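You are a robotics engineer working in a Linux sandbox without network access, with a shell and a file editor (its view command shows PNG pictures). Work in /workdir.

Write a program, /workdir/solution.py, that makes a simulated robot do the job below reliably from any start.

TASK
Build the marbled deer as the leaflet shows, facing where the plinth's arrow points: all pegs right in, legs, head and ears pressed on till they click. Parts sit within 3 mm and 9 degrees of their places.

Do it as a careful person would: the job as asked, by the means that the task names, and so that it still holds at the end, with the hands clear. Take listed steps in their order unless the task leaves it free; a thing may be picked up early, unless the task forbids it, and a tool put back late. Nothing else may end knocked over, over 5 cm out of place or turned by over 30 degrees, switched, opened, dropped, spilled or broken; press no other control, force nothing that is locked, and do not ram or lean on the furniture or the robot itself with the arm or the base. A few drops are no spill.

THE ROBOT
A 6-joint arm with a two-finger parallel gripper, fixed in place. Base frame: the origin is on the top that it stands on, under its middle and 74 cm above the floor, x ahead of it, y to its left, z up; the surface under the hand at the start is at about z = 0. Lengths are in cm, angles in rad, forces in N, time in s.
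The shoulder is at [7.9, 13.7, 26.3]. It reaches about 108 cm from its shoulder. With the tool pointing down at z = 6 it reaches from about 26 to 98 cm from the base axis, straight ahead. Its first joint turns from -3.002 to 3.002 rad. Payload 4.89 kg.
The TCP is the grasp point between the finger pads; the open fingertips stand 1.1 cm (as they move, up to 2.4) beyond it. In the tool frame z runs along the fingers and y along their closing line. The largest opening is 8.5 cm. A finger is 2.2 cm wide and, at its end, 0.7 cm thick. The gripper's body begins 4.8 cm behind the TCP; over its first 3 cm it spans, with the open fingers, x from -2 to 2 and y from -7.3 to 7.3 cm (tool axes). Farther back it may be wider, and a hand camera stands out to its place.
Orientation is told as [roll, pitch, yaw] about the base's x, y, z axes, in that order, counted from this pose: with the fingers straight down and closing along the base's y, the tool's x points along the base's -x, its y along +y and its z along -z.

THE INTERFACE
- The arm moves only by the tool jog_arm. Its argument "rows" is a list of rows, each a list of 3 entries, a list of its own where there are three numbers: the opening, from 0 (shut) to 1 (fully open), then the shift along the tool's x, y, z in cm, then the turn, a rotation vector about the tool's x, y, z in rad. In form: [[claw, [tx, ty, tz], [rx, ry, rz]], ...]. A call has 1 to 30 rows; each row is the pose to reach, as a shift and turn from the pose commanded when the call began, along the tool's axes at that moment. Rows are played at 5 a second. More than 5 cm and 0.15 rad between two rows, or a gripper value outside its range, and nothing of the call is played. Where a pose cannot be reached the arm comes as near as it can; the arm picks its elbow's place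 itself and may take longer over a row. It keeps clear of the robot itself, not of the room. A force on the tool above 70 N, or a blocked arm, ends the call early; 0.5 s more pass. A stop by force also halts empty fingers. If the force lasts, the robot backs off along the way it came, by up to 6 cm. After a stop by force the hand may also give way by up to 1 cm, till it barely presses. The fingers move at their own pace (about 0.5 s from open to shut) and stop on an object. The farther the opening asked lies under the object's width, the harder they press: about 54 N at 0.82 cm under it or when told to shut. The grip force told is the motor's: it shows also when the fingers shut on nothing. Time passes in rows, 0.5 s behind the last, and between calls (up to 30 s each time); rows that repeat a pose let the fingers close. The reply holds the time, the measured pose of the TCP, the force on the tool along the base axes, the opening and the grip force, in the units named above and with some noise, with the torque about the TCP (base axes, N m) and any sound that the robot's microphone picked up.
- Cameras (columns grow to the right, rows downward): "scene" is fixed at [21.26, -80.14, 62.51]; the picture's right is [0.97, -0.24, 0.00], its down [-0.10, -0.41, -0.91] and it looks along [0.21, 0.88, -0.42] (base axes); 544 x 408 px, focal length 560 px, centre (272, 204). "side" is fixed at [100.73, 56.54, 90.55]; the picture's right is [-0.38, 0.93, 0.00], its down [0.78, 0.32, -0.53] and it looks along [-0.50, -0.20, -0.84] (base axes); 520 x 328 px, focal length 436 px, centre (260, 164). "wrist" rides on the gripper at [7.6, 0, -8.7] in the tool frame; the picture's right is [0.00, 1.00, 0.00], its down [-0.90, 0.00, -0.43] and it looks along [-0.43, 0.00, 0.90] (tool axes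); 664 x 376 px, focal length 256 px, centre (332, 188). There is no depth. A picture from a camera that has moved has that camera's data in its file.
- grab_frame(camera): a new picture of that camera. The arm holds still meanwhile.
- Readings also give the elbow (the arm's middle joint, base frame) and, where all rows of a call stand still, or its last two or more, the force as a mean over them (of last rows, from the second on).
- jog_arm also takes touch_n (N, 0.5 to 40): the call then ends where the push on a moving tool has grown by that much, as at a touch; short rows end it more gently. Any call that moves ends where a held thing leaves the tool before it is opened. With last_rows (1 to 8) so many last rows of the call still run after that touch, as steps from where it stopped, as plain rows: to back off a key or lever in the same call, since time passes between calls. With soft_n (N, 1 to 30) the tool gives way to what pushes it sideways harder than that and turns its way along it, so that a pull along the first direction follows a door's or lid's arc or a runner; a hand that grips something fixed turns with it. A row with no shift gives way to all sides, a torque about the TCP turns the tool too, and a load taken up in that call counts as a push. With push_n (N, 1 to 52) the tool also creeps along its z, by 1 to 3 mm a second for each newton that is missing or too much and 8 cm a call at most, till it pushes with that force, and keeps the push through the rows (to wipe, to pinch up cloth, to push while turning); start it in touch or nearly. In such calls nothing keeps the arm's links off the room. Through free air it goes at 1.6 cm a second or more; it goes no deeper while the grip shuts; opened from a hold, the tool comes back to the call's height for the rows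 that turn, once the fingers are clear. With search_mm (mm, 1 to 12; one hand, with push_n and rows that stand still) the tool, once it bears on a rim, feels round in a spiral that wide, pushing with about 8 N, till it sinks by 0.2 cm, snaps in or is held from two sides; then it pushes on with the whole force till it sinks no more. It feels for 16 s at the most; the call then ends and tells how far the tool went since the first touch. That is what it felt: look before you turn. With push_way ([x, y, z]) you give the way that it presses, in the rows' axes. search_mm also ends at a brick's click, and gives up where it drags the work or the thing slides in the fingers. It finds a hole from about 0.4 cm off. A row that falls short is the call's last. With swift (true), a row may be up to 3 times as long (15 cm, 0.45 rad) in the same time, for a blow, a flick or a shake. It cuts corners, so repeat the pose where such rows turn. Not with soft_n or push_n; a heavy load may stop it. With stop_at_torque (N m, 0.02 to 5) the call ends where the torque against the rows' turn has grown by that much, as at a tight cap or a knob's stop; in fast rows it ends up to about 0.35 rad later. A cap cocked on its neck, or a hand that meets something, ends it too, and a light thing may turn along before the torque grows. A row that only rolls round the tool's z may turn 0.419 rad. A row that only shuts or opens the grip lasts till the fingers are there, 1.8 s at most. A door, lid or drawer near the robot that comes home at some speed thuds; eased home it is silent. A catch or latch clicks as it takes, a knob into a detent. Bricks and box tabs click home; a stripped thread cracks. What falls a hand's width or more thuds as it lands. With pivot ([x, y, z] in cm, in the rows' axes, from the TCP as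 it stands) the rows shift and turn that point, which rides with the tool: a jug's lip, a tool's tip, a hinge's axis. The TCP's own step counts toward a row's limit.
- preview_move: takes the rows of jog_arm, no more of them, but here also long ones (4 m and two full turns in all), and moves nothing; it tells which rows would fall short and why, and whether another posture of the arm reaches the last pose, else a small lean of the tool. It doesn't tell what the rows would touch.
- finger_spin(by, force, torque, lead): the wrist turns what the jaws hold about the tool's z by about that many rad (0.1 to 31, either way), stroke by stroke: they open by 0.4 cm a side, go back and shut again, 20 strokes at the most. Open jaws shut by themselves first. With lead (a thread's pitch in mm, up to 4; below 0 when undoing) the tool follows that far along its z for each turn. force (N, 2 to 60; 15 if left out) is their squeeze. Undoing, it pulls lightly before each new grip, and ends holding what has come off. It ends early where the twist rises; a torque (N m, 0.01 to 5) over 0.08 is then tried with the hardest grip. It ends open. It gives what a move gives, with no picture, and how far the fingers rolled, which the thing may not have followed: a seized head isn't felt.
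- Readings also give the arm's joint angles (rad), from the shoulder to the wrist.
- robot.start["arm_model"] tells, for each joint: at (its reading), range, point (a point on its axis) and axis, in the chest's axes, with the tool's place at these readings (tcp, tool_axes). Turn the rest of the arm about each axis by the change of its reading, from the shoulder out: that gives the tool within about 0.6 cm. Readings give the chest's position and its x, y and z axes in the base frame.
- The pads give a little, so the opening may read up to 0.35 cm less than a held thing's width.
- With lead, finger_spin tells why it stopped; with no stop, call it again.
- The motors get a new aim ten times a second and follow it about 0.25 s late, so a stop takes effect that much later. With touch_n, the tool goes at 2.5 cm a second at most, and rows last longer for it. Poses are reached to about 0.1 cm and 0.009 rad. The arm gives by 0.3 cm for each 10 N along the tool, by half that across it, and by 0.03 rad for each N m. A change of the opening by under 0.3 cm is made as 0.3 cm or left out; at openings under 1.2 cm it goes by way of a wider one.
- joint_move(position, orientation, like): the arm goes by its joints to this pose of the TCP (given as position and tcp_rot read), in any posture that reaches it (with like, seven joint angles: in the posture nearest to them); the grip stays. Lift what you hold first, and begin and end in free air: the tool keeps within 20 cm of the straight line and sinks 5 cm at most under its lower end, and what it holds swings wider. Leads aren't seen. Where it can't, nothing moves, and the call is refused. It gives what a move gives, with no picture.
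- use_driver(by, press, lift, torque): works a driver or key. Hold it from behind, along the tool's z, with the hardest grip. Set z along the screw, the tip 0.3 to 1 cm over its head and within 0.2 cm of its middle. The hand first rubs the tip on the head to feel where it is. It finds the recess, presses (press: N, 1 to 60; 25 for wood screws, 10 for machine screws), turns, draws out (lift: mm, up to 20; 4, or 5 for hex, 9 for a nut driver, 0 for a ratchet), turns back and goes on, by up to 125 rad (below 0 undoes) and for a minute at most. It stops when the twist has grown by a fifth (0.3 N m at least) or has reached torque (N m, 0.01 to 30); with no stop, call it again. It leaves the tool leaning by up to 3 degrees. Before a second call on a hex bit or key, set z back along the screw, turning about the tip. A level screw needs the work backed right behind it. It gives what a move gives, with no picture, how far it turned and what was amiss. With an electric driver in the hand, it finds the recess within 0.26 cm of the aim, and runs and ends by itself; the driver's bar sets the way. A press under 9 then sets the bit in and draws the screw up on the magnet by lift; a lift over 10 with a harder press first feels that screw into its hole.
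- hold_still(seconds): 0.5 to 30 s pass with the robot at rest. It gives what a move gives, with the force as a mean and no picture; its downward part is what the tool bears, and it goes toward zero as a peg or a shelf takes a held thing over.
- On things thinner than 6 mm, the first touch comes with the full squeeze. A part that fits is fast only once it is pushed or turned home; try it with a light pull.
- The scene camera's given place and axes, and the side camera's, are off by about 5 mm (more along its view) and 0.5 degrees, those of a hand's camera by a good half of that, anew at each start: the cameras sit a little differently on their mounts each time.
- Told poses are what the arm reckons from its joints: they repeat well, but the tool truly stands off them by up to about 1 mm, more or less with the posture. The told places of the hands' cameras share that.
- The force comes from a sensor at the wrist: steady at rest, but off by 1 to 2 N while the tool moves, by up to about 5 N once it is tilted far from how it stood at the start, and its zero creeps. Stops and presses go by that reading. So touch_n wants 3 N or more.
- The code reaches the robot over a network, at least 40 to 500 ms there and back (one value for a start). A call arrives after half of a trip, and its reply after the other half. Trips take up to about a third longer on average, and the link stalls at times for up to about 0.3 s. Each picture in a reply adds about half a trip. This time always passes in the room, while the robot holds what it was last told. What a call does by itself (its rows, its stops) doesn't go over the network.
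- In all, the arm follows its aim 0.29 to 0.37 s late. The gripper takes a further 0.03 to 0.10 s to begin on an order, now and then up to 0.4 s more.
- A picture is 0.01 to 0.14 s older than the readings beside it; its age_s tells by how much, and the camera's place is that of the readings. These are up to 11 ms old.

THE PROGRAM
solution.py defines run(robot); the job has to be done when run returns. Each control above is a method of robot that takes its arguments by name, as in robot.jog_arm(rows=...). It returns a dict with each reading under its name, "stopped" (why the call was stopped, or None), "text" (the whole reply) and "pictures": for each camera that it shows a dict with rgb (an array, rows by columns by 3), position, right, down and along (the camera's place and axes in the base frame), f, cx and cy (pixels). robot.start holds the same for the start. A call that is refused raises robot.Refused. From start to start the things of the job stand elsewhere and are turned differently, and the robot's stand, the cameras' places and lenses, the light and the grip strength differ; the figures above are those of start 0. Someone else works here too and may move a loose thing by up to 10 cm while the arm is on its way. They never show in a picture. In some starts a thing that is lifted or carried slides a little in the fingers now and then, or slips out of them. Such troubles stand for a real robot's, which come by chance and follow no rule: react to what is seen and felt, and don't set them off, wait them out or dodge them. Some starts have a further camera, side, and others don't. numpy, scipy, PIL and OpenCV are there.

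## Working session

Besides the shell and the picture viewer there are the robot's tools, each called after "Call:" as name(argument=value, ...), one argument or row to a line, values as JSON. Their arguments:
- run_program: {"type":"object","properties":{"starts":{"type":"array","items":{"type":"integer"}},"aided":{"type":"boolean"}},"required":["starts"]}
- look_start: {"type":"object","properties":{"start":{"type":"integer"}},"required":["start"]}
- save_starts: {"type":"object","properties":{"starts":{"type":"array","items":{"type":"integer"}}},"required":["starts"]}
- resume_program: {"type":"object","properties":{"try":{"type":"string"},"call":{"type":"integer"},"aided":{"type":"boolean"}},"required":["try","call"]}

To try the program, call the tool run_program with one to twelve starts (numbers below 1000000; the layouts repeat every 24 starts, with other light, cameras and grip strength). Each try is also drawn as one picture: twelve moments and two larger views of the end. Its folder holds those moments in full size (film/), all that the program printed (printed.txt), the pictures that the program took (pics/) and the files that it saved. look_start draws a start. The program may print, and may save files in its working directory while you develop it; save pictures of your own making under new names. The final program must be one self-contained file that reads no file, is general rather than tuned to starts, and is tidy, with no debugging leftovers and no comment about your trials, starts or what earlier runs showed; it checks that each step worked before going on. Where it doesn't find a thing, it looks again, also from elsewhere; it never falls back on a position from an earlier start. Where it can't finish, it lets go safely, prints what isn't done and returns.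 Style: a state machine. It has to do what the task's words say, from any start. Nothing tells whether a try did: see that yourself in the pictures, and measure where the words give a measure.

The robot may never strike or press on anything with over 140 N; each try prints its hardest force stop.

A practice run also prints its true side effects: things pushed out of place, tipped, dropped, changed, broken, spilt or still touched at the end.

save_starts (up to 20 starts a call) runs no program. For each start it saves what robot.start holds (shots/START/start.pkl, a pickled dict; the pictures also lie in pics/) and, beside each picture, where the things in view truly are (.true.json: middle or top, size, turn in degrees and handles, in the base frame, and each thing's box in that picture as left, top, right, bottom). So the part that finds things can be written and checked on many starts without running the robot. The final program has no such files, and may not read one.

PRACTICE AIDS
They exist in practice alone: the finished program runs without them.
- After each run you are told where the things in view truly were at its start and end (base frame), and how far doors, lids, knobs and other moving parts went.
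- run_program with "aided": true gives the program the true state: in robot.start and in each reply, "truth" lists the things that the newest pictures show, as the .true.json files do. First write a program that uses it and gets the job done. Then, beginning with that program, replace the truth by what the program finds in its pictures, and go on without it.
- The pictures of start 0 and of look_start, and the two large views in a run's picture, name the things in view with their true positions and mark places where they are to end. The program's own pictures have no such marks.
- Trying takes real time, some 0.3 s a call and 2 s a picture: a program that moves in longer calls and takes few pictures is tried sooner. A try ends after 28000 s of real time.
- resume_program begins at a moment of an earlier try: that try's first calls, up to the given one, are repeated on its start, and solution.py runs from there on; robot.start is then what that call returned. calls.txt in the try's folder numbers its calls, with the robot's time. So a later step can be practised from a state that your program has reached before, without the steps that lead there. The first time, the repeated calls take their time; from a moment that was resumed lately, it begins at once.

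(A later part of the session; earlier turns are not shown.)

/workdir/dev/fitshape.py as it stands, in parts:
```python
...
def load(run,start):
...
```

```bash
cd /workdir; ls start0/pics shots/0 shots/0/pics runs runs/007_start14 | head -120; cat shots/0/pics/000_scene.true.json | head -c 3000; cat solution.py
```

```text
runs:
002_start1
004_start4
005_start4
006_start4
007_start14

runs/007_start14:
arm_4_00.pkl
arm_4_01.pkl
arm_6_00.pkl
arm_6_01.pkl
arm_6_02.pkl
arm_6_03.pkl
body_1_00.pkl
body_1_01.pkl
calls.txt
ear_12_00.pkl
ear_12_01.pkl
ear_12_02.pkl
ear_12_03.pkl
ear_12_04.pkl
ear_12_05.pkl
ear_12_06.pkl
ear_12_07.pkl
ear_12_08.pkl
ear_12_09.pkl
ear_13_00.pkl
ear_13_01.pkl
ear_13_02.pkl
ear_13_03.pkl
film
film.png
head_11_00.pkl
head_11_01.pkl
head_11_02.pkl
head_11_03.pkl
head_11_04.pkl
leg_10_00.pkl
leg_10_01.pkl
leg_10_02.pkl
leg_10_03.pkl
leg_10_04.pkl
leg_9_00.pkl
leg_9_01.pkl
leg_9_02.pkl
leg_9_03.pkl
leg_9_04.pkl
leg_9_05.pkl
muzzle_7_00.pkl
muzzle_7_01.pkl
muzzle_7_02.pkl
muzzle_7_03.pkl
muzzle_7_04.pkl
muzzle_7_05.pkl
muzzle_7_06.pkl
over0.pkl
over1.pkl
over2.pkl
over3.pkl
overside0.pkl
overside1.pkl
overside2.pkl
overside3.pkl
pads0.pkl
pads1.pkl
pads2.pkl
pads3.pkl
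pads4.pkl
pads5.pkl
pics
plinth_0_00.pkl
plinth_0_01.pkl
plinth_0_02.pkl
plinth_0_03.pkl
plinth_0_04.pkl
plinth_0_05.pkl
printed.txt
solution.py
tail_8_00.pkl
tail_8_01.pkl
tail_8_02.pkl
tail_8_03.pkl
tail_8_04.pkl
tail_8_05.pkl
tail_8_06.pkl
tail_8_07.pkl
truth.pkl

shots/0:
pics
start.pkl

shots/0/pics:
000_scene.json
000_scene.png
000_scene.true.json
000_side.json
000_side.png
000_side.true.json
000_wrist.json
000_wrist.png
000_wrist.true.json

start0/pics:
000_scene.json
000_scene.png
000_side.json
000_side.png
000_wrist.json
000_wrist.png
{"time_s": 0.0, "things": [{"name": "deer plinth", "centre": [49.2, 27.9, 1.6], "size": [13.0, 13.0, 3.2], "yaw": 41.0, "tilt": 0, "foot_top_z": [0.0, 3.2], "box": [259, 224, 317, 258]}, {"name": "deer body", "centre": [34.5, 24.5, 4.6], "size": [8.1, 5.7, 9.2], "yaw": 49.0, "tilt": 0, "foot_top_z": [0.0, 9.2], "box": [210, 219, 240, 266]}, {"name": "bell collar", "centre": [15.6, 25.5, 0.6], "size": [5.0, 6.0, 1.1], "yaw": -113.0, "tilt": 0, "foot_top_z": [0.0, 1.1], "box": [129, 258, 151, 273]}, {"name": "deer antler", "centre": [65.0, 50.0, 4.3], "size": [2.8, 1.4, 7.0], "yaw": 29.0, "tilt": 0, "foot_top_z": [0.8, 7.8], "box": [321, 168, 330, 191]}, {"name": "deer arm", "centre": [61.7, 62.4, 2.7], "size": [3.8, 2.6, 5.3], "yaw": 164.0, "tilt": 0, "foot_top_z": [0.0, 5.3], "box": [294, 162, 307, 181]}, {"name": "deer antler", "centre": [69.0, 52.2, 4.3], "size": [2.8, 1.4, 7.0], "yaw": -151.0, "tilt": 0, "foot_top_z": [0.8, 7.8], "box": [332, 163, 341, 185]}, {"name": "deer arm", "centre": [64.5, 70.8, 2.7], "size": [3.8, 2.6, 5.3], "yaw": 123.0, "tilt": 0, "foot_top_z": [0.0, 5.3], "box": [296, 151, 308, 165]}, {"name": "deer muzzle", "centre": [60.5, 22.3, 1.3], "size": [3.6, 4.0, 2.6], "yaw": -64.0, "tilt": 0, "foot_top_z": [0.0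, 2.6], "box": [335, 239, 351, 253]}, {"name": "deer tail", "centre": [34.0, 39.6, 1.0], "size": [2.2, 4.0, 2.0], "yaw": 163.0, "tilt": 0, "foot_top_z": [0.0, 2.0], "box": [209, 218, 218, 231]}, {"name": "deer leg", "centre": [41.9, 16.8, 1.6], "size": [3.6, 5.0, 5.8], "yaw": -49.0, "tilt": 94, "foot_top_z": [-0.4, 3.6], "box": [249, 252, 278, 278]}, {"name": "deer leg", "centre": [33.0, 3.1, 1.6], "size": [3.6, 5.0, 5.8], "yaw": -33.0, "tilt": 94, "foot_top_z": [-0.4, 3.6], "box": [215, 296, 250, 325]}, {"name": "deer head", "centre": [26.3, 16.5, 3.4], "size": [8.9, 5.7, 6.8], "yaw": -89.0, "tilt": 0, "foot_top_z": [0.0, 6.8], "box": [175, 246, 206, 292]}, {"name": "deer ear", "centre": [58.6, 42.4, 1.0], "size": [3.4, 1.3, 4.5], "yaw": 153.0, "tilt": 84, "foot_top_z": [-0.2, 2.1], "box": [303, 202, 316, 214]}, {"name": "deer ear", "centre": [52.3, 72.7, 0.5], "size": [3.4, 1.3, 4.5], "yaw": 86.0, "tilt": 84, "foot_top_z": [-0.7, 1.7], "box": [253, 165, 268, 171]}]}import numpy as np, cv2, pickle, os
from scipy.spatial.transform import Rotation as Rot
R0=np.diag([-1.,1,-1])
def unit(v):
    v=np.asarray(v,float); return v/np.linalg.norm(v)
def rot_of(rpy): return Rot.from_euler('xyz',rpy).as_matrix()@R0
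def rpy_of(R): return Rot.from_matrix(R@R0).as_euler('xyz')
def Rz(a): return Rot.from_rotvec([0,0,a]).as_matrix()
def Rx(a): return Rot.from_rotvec([a,0,0]).as_matrix()
def Ry(a): return Rot.from_rotvec([0,a,0]).as_matrix()
CAMP=np.array([7.6,0,-8.7]); CAMR=np.array([[0,1,0],[-0.9026,0,-0.4304],[-0.4304,0,0.9026]]).T
class Arm:
    def __init__(s,robot):
        s.r=robot; s.last=robot.start; s.p=np.array(s.last['position'],float); s.R=rot_of(s.last['tcp_rot']); s.claw=1.0; s.n=0
    def sync(s):
        s.p=np.array(s.last['position'],float); s.R=rot_of(s.last['tcp_rot'])
    def go(s,p=None,R=None,claw=None,step=4.0,astep=0.14,hold=0,**kw):
        p=s.p if p is None else np.asarray(p,float); R=s.R if R is None else R
        if claw is not None: s.claw=claw
        while True:
            d=s.R.T@(p-s.p); w=Rot.from_matrix(s.R.T@R).as_rotvec()
            n=max(1,int(np.ceil(max(np.linalg.norm(d)/step,np.linalg.norm(w)/astep))))
            m=min(n,30-hold)
            rows=[[s.claw,(d*k/n).tolist(),(w*k/n).tolist()] for k in range(1,m+1)]
            if m==n: rows+=[rows[-1]]*hold
            s.last=s.r.jog_arm(rows=rows,**kw)
            s.p=s.p+s.R@d*m/n; s.R=s.R@Rot.from_rotvec(w*m/n).as_matrix()
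            if s.last['stopped']:
                print('STOP',s.last['stopped']); s.sync(); return s.last
            if m==n: break
        e=np.linalg.norm(np.array(s.last['position'])-s.p)
        if e>0.5: print('short',e,s.last['text']); 
        return s.last
    def snap(s,name,cam='wrist'):
        o=s.r.grab_frame(camera=cam)
        o2={k:v for k,v in o.items()}
        pickle.dump(o2,open(f'{name}.pkl','wb'))
        return o
def cam_pose(target,dirn,dist,down_hint=(0,0,-1)):
    a=unit(dirn); d=np.asarray(down_hint,float); d=unit(d-a*(d@a)); r=np.cross(d,a)
    Rc=np.array([r,d,a]).T; R=Rc@CAMR.T; U,_,V=np.linalg.svd(R); R=U@V
    return np.asarray(target)-a*dist-R@CAMP,R
LIM=np.array([[-2.96,2.96],[-1.65,1.95],[0.04,2.86],[-1.15,4.76],[-2.96,2.96],[-3.05,3.05]])
T0=np.array([[-1.,0,0],[0,0,1],[0,1,0]])
def ik(p,R):
    W=p-24.2*R[:,2]-[6,0,26.3]; r=np.hypot(W[0],W[1])
    if r<14: return None
    q1=np.arctan2(W[1],W[0])-np.arcsin(13.4/r); B=Rz(q1); z=B.T@R[:,2]; w=B.T@W
    q5=np.arccos(np.clip(z[1],-1,1)); ph=np.arctan2(-z[0],-z[2])
    x,h=w[0]-10*np.cos(ph),w[2]+10*np.sin(ph); c=(x*x+h*h-42.5**2-39.2**2)/(2*42.5*39.2)
    if abs(c)>1: return None
    q3=np.arccos(c); q2=np.arctan2(x,h)-np.arctan2(39.2*np.sin(q3),42.5+39.2*c)
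    M=(B@Ry(ph)@Rx(-q5)).T@R@T0.T
    return np.array([q1,q2,q3,q2+q3-ph,q5,np.arctan2(M[0,2],M[0,0])])
def fk(q):
    B=Rz(q[0]); o=np.array([6,0,26.3]); ph=q[1]+q[2]-q[3]
    el=Ry(q[1])@[0,0,42.5]; w1=el+Ry(q[1]+q[2])@[0,0,39.2]; W=w1+Ry(ph)@[10,13.4,0]
    R=B@Ry(ph)@Rx(-q[4])@Ry(q[5])@T0
    return o+B@W+24.2*R[:,2],R,[o+B@v for v in (el,w1,w1+[0,13.4,0],W)]
def hand_pts(w=8.5):
    P=[]
    for s in(-1,1):
        for z in(1.5,0,-1.5,-3):P.append([0,s*(w/2+.4),z,1.2])
        P+=[[0,s*5.5,-5,2],[0,s*5.3,-7,2.2],[0,s*3,-7,2.5]]
    P+=[[0,0,-7.5,3],[0,0,-11,4.5],[0,0,-15,4.5],[0,0,-19,4.5],[0,0,-24,6],[8.5,0,-10.5,3.2],[5,0,-13,2]]
    return np.array(P)
def clearance(p,R,things):
    q=ik(p,R)
    if q is None or (q<LIM[:,0]+.05).any() or (q>LIM[:,1]-.05).any() or q[2]>2.45 or abs(q[4]-1.57)>1.25 or q[2]<.3: return -9
    H=hand_pts(); X=p+H[:,:3]@R.T; r=H[:,3]
    _,_,J=fk(q)
    for a,b in zip(J[:-1],J[1:]):
        X=np.r_[X,np.linspace(a,b,6)]; r=np.r_[r,[6.5]*6]
    c=(X[:,2]-r).min()
    for t in things:
        l=(X-t['centre'])@Rz(np.radians(t['yaw'])); s=np.array(t['size'])/2
        if t['tilt']>30: s=np.array([s.max(),s.max(),t['foot_top_z'][1]-t['centre'][2]])
        d=np.linalg.norm(np.maximum(abs(l)-s,0),axis=1)
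        if t['name']=='leaflet': d=np.maximum(d,-(l[:,1]-.58*X[:,2]+9.84)*.866)
        c=min(c,(d-r).min())
    return c
def travel(a,p,R,things,z=None):
    q0=ik(a.p,a.R); q1=ik(p,R)
    for lift in (0,4,8,12,18,25,32):
        pa=a.p+[0,0,lift]; pb=p+[0,0,lift]; qa=ik(pa,a.R); qb=ik(pb,R)
        if qa is None or qb is None: continue
        n=int(max(abs(qb-qa)[:3].max()/.04,abs(qb-qa).max()/.08))+2
        path=[(a.p+[0,0,h],a.R) for h in np.arange(3,lift+.1,3)]+[fk(qa+(qb-qa)*k/n)[:2] for k in range(n+1)]+[(p+[0,0,h],R) for h in np.arange(lift-3,0,-3)]+[(p,R)]
        if min(clearance(*x,things) for x in path)>0.3: break
    else: return False
    while path:
        seg,path=path[:30],path[30:]
        rows=[[a.claw,(a.R.T@(x-a.p)).tolist(),Rot.from_matrix(a.R.T@Q).as_rotvec().tolist()] for x,Q in seg]
        rows=rows[:1+sum(np.cumprod([np.linalg.norm(r[2])<3 for r in rows[1:]]))]
        path=seg[len(rows):]+path
        a.last=a.r.jog_arm(rows=rows,swift=True); a.p,a.R=seg[len(rows)-1]
        if a.last['stopped'] or np.linalg.norm(a.last['position']-a.p)>.6:
            print('trouble',a.last['stopped'],a.last['text'][-420:-170]); a.sync(); return False
    return True
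def run(robot):
    a=Arm(robot)
    T=robot.start['truth']
    pickle.dump(T,open('truth.pkl','wb'))
    a.go(a.p+[0,-8,0])
    for k,c in enumerate((1,.7,.45,.25,.12,0)):
        r=a.go(claw=c,hold=5); o=robot.grab_frame(camera='wrist'); o['r']={k:v for k,v in r.items() if k!='truth'}
        pickle.dump(o,open(f'pads{k}.pkl','wb'))
    a.go(claw=1,hold=4)
    for k,(x,y,z,yaw) in enumerate([(45,-20,45,0),(62,-20,45,0),(60,-20,45,1.57),(60,-20,45,-1.57)]):
        if travel(a,np.array([x,y,z],float),rot_of([0,0,yaw]),T): a.snap(f'over{k}'); a.snap(f'overside{k}','side')
    seen=set()
    for k,t in enumerate(T):
        nm=t['name'].split()[-1]
        if nm in('leaflet','block','collar','antler'): continue
        n=0
        for el in (65,28):
            if nm in('muzzle','tail','plinth','arm') and el<50 and nm in seen: continue
            for az in np.arange(0,360,45 if el<50 and nm in('ear','body','head') else 90):
                az=np.radians(az+t['yaw']); e=np.radians(el)
                dirn=np.array([np.cos(az)*np.cos(e),np.sin(az)*np.cos(e),-np.sin(e)])
                ok=False
                for dist in (12,14,17):
                    for hint in ((0,0,1),(0,0,-1)):
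                        p,R=cam_pose(t['centre'],dirn,dist+max(0,max(t['size'])/2-3),hint)
                        if clearance(p,R,T)>.8 and travel(a,p,R,T): ok=True; break
                    if ok: break
                if ok: a.snap(f"{nm}_{k}_{n:02d}"); n+=1
        seen.add(nm)
        print(nm,n,end='; ')
```

View /workdir/start0/pics/000_scene.png

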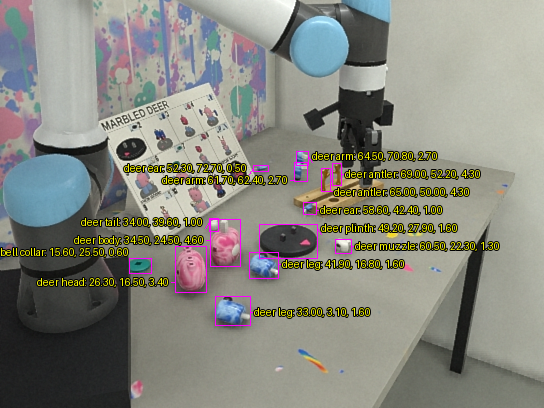

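```bash
cd /workdir; cat dev/fitshape.py | head -60; head -c 1500 runs/007_start14/calls.txt; python3 - <<'E'
import pickle
o=pickle.load(open('/workdir/runs/007_start14/pads3.pkl','rb'))
print(o['r']['text']); print(o['r'].keys()); print(o['text'])
print(pickle.load(open('/workdir/runs/007_start14/truth.pkl','rb')))
E
```

```text
from lib import *
exec(open('/workdir/dev/shapes0.py').read())
R0=np.diag([-1.,1,-1])
def tool_of(r): return frame(r['position'],Rotation.from_euler('xyz',r['tcp_rot']).as_matrix()@R0)
def cam_of(p):
    U,_,V=np.linalg.svd(np.c_[p['right'],p['down'],p['along']]); return frame(p['position'],U@V)
def src_points(shape,src):
    out=np.zeros((len(src),3)); k,o,i,j=src[:,:4].astype(int).T; t=src[:,4:]
    for kk,oo in set(zip(k,o)):
        m=(k==kk)&(o==oo)
        if kk==1: L=shape.solids[oo].lines[i[m]]; a,b=L[:,0],L[:,1]
        else: P=(shape.solids[oo] if kk==0 else shape.marks[-1-oo]).points; a,b=P[i[m]],P[j[m]]
        out[m]=a+(b-a)*t[m]
    return out
FIX=dict(plinth={'az'},ear={'hand'},pads={'w'})
def defaults(f): return {k:v.default for k,v in inspect.signature(f).parameters.items()}
class Obj: pass
def load(run,start):
    d=pickle.load(open(f'/workdir/shots/{start}/start.pkl','rb')); given=inverse(tool_of(d))@cam_of(d['pictures']['wrist']); cam=Camera(given.copy())
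    objs=[]
    for k,t in enumerate(pickle.load(open(f'/workdir/runs/{run}/truth.pkl','rb'))):
        if ' ' not in t['name']: continue
        n=t['name'].split()[1]; fs=sorted(glob.glob(f'/workdir/runs/{run}/{n}_{k}_*.pkl'))
        if n=='block': fs=sorted(glob.glob(f'/workdir/runs/{run}/antler_*0[0-3].pkl')+glob.glob(f'/workdir/runs/{run}/ear_1?_0[0-2].pkl')+glob.glob(f'/workdir/runs/{run}/pads?.pkl')+glob.glob(f'/workdir/runs/{run}/over?.pkl'))
        if not fs: continue
        o=Obj(); o.kind=n; o.t=t; o.views=[]; o.extra={}; o.cam=cam; o.run=run
        for f in fs:
            p=pickle.load(open(f,'rb'))['pictures']['wrist']; H=cam_of(p)@inverse(given)
            o.views.append(View(p,H,cam,[s.moved(H) for s in fingers(8.5)]))
        objs.append(o)
    for f in sorted(glob.glob(f'/workdir/runs/{run}/pads?.pkl'))[:5]+[None]:
        q=pickle.load(open(f,'rb')) if f else d; w=(q['r'] if f else q)['width']
        o=Obj(); o.kind='pads'; o.t=dict(tilt=9,centre=0*Z,yaw=0); o.extra={'w':w}; o.cam=cam; o.run=f or start; o.T=np.eye(4)
        o.views=[View(q['pictures']['wrist'],np.eye(4),cam,[])]; objs.append(o)
    return objs,cam
def shape_of(o,P): return globals()[o.kind](**{**P[o.kind],**o.extra})
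def solve(objs,P,window,free=True,viewsig=.02):
    cams=list({id(o.cam):o.cam for o in objs}.values()); kinds=sorted({o.kind for o in objs}); ix={}; n=0
    for c in cams: ix[id(c)]=n; n+=6
    for o in objs: ix[id(o)]=n; n+=6
    names={k:[a for a in P[k] if a not in FIX.get(k,())] if free else [] for k in kinds}
    for k in kinds: ix[k]=n; n+=len(names[k])
    H=np.zeros((n,n)); g=np.zeros(n); placed={id(o):shape_of(o,P).moved(o.T) for o in objs}
    for o in objs:
        sh=shape_of(o,P); scr=[s for q in objs if q is not o and q.run==o.run for s in placed[id(q)].solids]; o.scr=scr
        var=[shape_of(o,{o.kind:{**P[o.kind],a:P[o.kind][a]+1e-3}}) for a in names[o.kind]]; res=[];ws=[]
        for v in o.views:
            e=outline(sh,o.T,v,scr); off,w=find_edges(v,e,window)
            if len(off)<10: continue
            C=inverse(v.pose)@o.T; L=carry(C,e.points); G=pixel_gradient(v,L,e.normals); Go=G@C[:3,:3]
            base=src_points(sh,e.source)
            J=np.c_[-G,-np.cross(L,G),Go,np.cross(e.points,Go),np.array([((src_points(s,e.source)-base)*Go).sum(1)/1e-3 for s in var]).reshape(len(var),len(off)).T]
            ww=w/(1+(off/(.45*window))**2)**2/.5**2; res.append(off);ws.append(w)
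            idx=np.r_[ix[id(o.cam)]+np.arange(6),ix[id(o)]+np.arange(6),ix[o.kind]+np.arange(len(var))].astype(int)
            A=J.T@(J*ww[:,None]); b=J.T@(ww*off)
            K=np.linalg.inv(A[:3,:3]+np.eye(3)/viewsig**2); b=b-A[:,:3]@K@b[:3]; A=A-A[:,:3]@K@A[:3]
            H[np.ix_(idx,idx)]+=A; g[idx]+=b
        res=np.concatenate(res);ws=np.concatenate(ws); o.stat=(np.median(abs(res[ws>.3])),((abs(res)<.7)&(ws>.15)).mean())
        i=ix[id(o)]; H[i:i+6,i:i+6]+=np.eye(6)*(1e9 if o.kind=='pads' else 4)
        if o.t['tilt']==0 and o.kind!='antler':
1 1.2 s jog_arm
2 3.3 s jog_arm
3 3.6 s grab_frame
4 6.1 s jog_arm
5 6.4 s grab_frame
6 8.9 s jog_arm
7 9.2 s grab_frame
8 11.6 s jog_arm
9 12.0 s grab_frame
10 14.5 s jog_arm
11 14.8 s grab_frame
12 17.3 s jog_arm
13 17.6 s grab_frame
14 20.2 s jog_arm
15 24.4 s jog_arm
16 24.7 s grab_frame
17 25.2 s grab_frame
18 28.9 s jog_arm
19 29.2 s grab_frame
20 29.6 s grab_frame
21 35.3 s jog_arm
22 35.6 s grab_frame
23 36.1 s grab_frame
24 43.2 s jog_arm
25 46.8 s jog_arm
26 47.1 s grab_frame
27 47.6 s grab_frame
28 52.5 s jog_arm
29 52.8 s grab_frame
30 58.5 s jog_arm
31 58.8 s grab_frame
32 65.9 s jog_arm
33 67.0 s jog_arm
34 67.3 s grab_frame
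35 74.4 s jog_arm
36 75.8 s jog_arm
37 76.1 s grab_frame
38 83.2 s jog_arm
39 88.1 s jog_arm
40 88.4 s grab_frame
41 95.5 s jog_arm
42 101.4 s jog_arm
43 101.7 s grab_frame
44 108.8 s jog_arm
45 111.3 s jog_arm
46 111.6 s grab_frame
47 118.7 s jog_arm
48 123.2 s jog_arm
49 123.6 s grab_frame
50 130.9 s jog_arm
51 137.7 s jog_arm
52 138.0 s grab_frame
53 145.1 s jog_arm
54 149.2 s jog_arm
55 149.6 s grab_frame
56 156.8 s jog_arm
57 162.1 s jog_arm
58 162.4 s grab_frame
59 169.5 s jog_arm
60 176.4 s jog_arm
61 178.1 s jog_arm
62 178.4 s grab_frame
63 184.1 s jog_arm
64 184.4 s grab_frame
65 190.1 s jog_arm
66 190.4 s grab_frame
67 197.5 s jog_arm
68 201.2 s jog_arm
69 201.6 s grab_frame
70 207.3 s jog_arm
71 207.6 s grab_frame
72 213.2 s jog_arm
73 213.6 s grab_frame
74 219.2 s jog_arm
75 219.5 s grab_frame
76 226.6 s jog_arm
77 230.8 s jog_artime_s: 11.6
position: [59.25, -26.07, 24.54]
tcp_rot: [-0.002, 0.0, 0.002]
force: [0.6, 0.4, -0.5]
mean force: [0.53, 0.63, -0.16]
torque: [-0.07, 0.06, 0.0]
width: 2.11
finger_force: 0.1
joint angles: [-0.682, 0.309, 0.0, 1.74, 2.049, 1.573, -0.682]
elbow: [16.49, -7.59, 66.79]
joints allow a turn about the tool's z of: [3.665, -2.269]
chest position: [0.01, -0.02, 26.3]
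chest axes: [[1.0, 0.0, 0.0], [0.0, 1.0, 0.0], [0.0, 0.0, 1.0]]
dict_keys(['stopped', 'text', 'time_s', 'position', 'tcp_rot', 'force', 'mean force', 'torque', 'width', 'finger_force', 'joint angles', 'elbow', "joints allow a turn about the tool's z of", 'chest position', 'chest axes', 'pictures'])
taken
[{'name': 'deer plinth', 'centre': [57.0, -18.5, 1.6], 'size': [13.0, 13.0, 3.2], 'yaw': -39.0, 'tilt': 0, 'foot_top_z': [0.0, 3.2]}, {'name': 'deer body', 'centre': [28.4, -10.7, 4.6], 'size': [8.1, 5.7, 9.2], 'yaw': 120.0, 'tilt': 0, 'foot_top_z': [0.0, 9.2]}, {'name': 'bell collar', 'centre': [42.7, -38.8, 0.6], 'size': [5.0, 6.0, 1.1], 'yaw': -74.0, 'tilt': 0, 'foot_top_z': [0.0, 1.1]}, {'name': 'deer antler', 'centre': [78.7, -8.8, 4.3], 'size': [2.8, 1.4, 7.0], 'yaw': -4.0, 'tilt': 0, 'foot_top_z': [0.8, 7.8]}, {'name': 'deer arm', 'centre': [80.0, -3.3, 2.7], 'size': [3.8, 2.6, 5.3], 'yaw': -17.0, 'tilt': 0, 'foot_top_z': [0.0, 5.3]}, {'name': 'deer antler', 'centre': [83.2, -9.1, 4.3], 'size': [2.8, 1.4, 7.0], 'yaw': 176.0, 'tilt': 0, 'foot_top_z': [0.8, 7.8]}, {'name': 'deer arm', 'centre': [87.1, -31.2, 2.7], 'size': [3.8, 2.6, 5.3], 'yaw': 83.0, 'tilt': 0, 'foot_top_z': [0.0, 5.3]}, {'name': 'deer muzzle', 'centre': [72.6, -38.9, 1.3], 'size': [3.6, 4.0, 2.6], 'yaw': 164.0, 'tilt': 0, 'foot_top_z': [0.0, 2.6]}, {'name': 'deer tail', 'centre': [55.8, -33.1, 1.0], 'size': [2.2, 4.0, 2.0], 'yaw': -6.0, 'tilt': 0, 'foot_top_z': [0.0, 2.0]}, {'name': 'deer leg', 'centre': [42.1, -29.5, 1.6], 'size': [3.6, 5.0, 5.8], 'yaw': 169.0, 'tilt': 94, 'foot_top_z': [-0.4, 3.6]}, {'name': 'deer leg', 'centre': [41.9, -21.9, 2.9], 'size': [3.6, 5.0, 5.8], 'yaw': 16.0, 'tilt': 0, 'foot_top_z': [0.0, 5.8]}, {'name': 'deer head', 'centre': [40.1, -10.9, 3.4], 'size': [8.9, 5.7, 6.8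], 'yaw': -85.0, 'tilt': 0, 'foot_top_z': [0.0, 6.8]}, {'name': 'deer ear', 'centre': [70.9, -8.2, 3.0], 'size': [3.4, 1.3, 4.5], 'yaw': -4.0, 'tilt': 4, 'foot_top_z': [0.7, 5.4]}, {'name': 'deer ear', 'centre': [88.0, 0.1, 0.5], 'size': [3.4, 1.3, 4.5], 'yaw': -23.0, 'tilt': 84, 'foot_top_z': [-0.7, 1.7]}, {'name': 'parts block', 'centre': [80.7, -12.2, 1.2], 'size': [24.0, 10.5, 2.4], 'yaw': -4.0, 'tilt': 0, 'foot_top_z': [0.0, 2.4]}, {'name': 'leaflet', 'centre': [61.8, 11.5, 13.3], 'size': [42.0, 19.3, 26.5], 'yaw': 0.0, 'tilt': 0, 'foot_top_z': [0.0, 26.5]}]
```

```bash
cd /workdir; df -h . | tail -1; du -sh runs/*; ls runs/007_start14/pics | head -8; cat runs/007_start14/pics/003_wrist.json; ls runs/007_start14/film
```

```text
/dev/vda        252G  2.2G   79G   3% /
860K	runs/002_start1
5.2M	runs/004_start4
19M	runs/005_start4
115M	runs/006_start4
83M	runs/007_start14
000_scene.json
000_scene.png
000_side.json
000_side.png
000_wrist.json
000_wrist.png
003_wrist.json
003_wrist.png
{"position": [51.67, -26.05, 33.11], "right": [-0.0019, 1.0, -0.0016], "down": [0.9032, 0.0024, 0.4293], "along": [0.4293, -0.0006, -0.9032], "f": 255.5, "cx": 332.0, "cy": 188.0, "age_s": 0.141}00_0s.png
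01_24s.png
02_52s.png
03_74s.png
04_101s.png
05_138s.png
06_190s.png
07_245s.png
08_317s.png
09_378s.png
10_489s.png
11_599s.png
```

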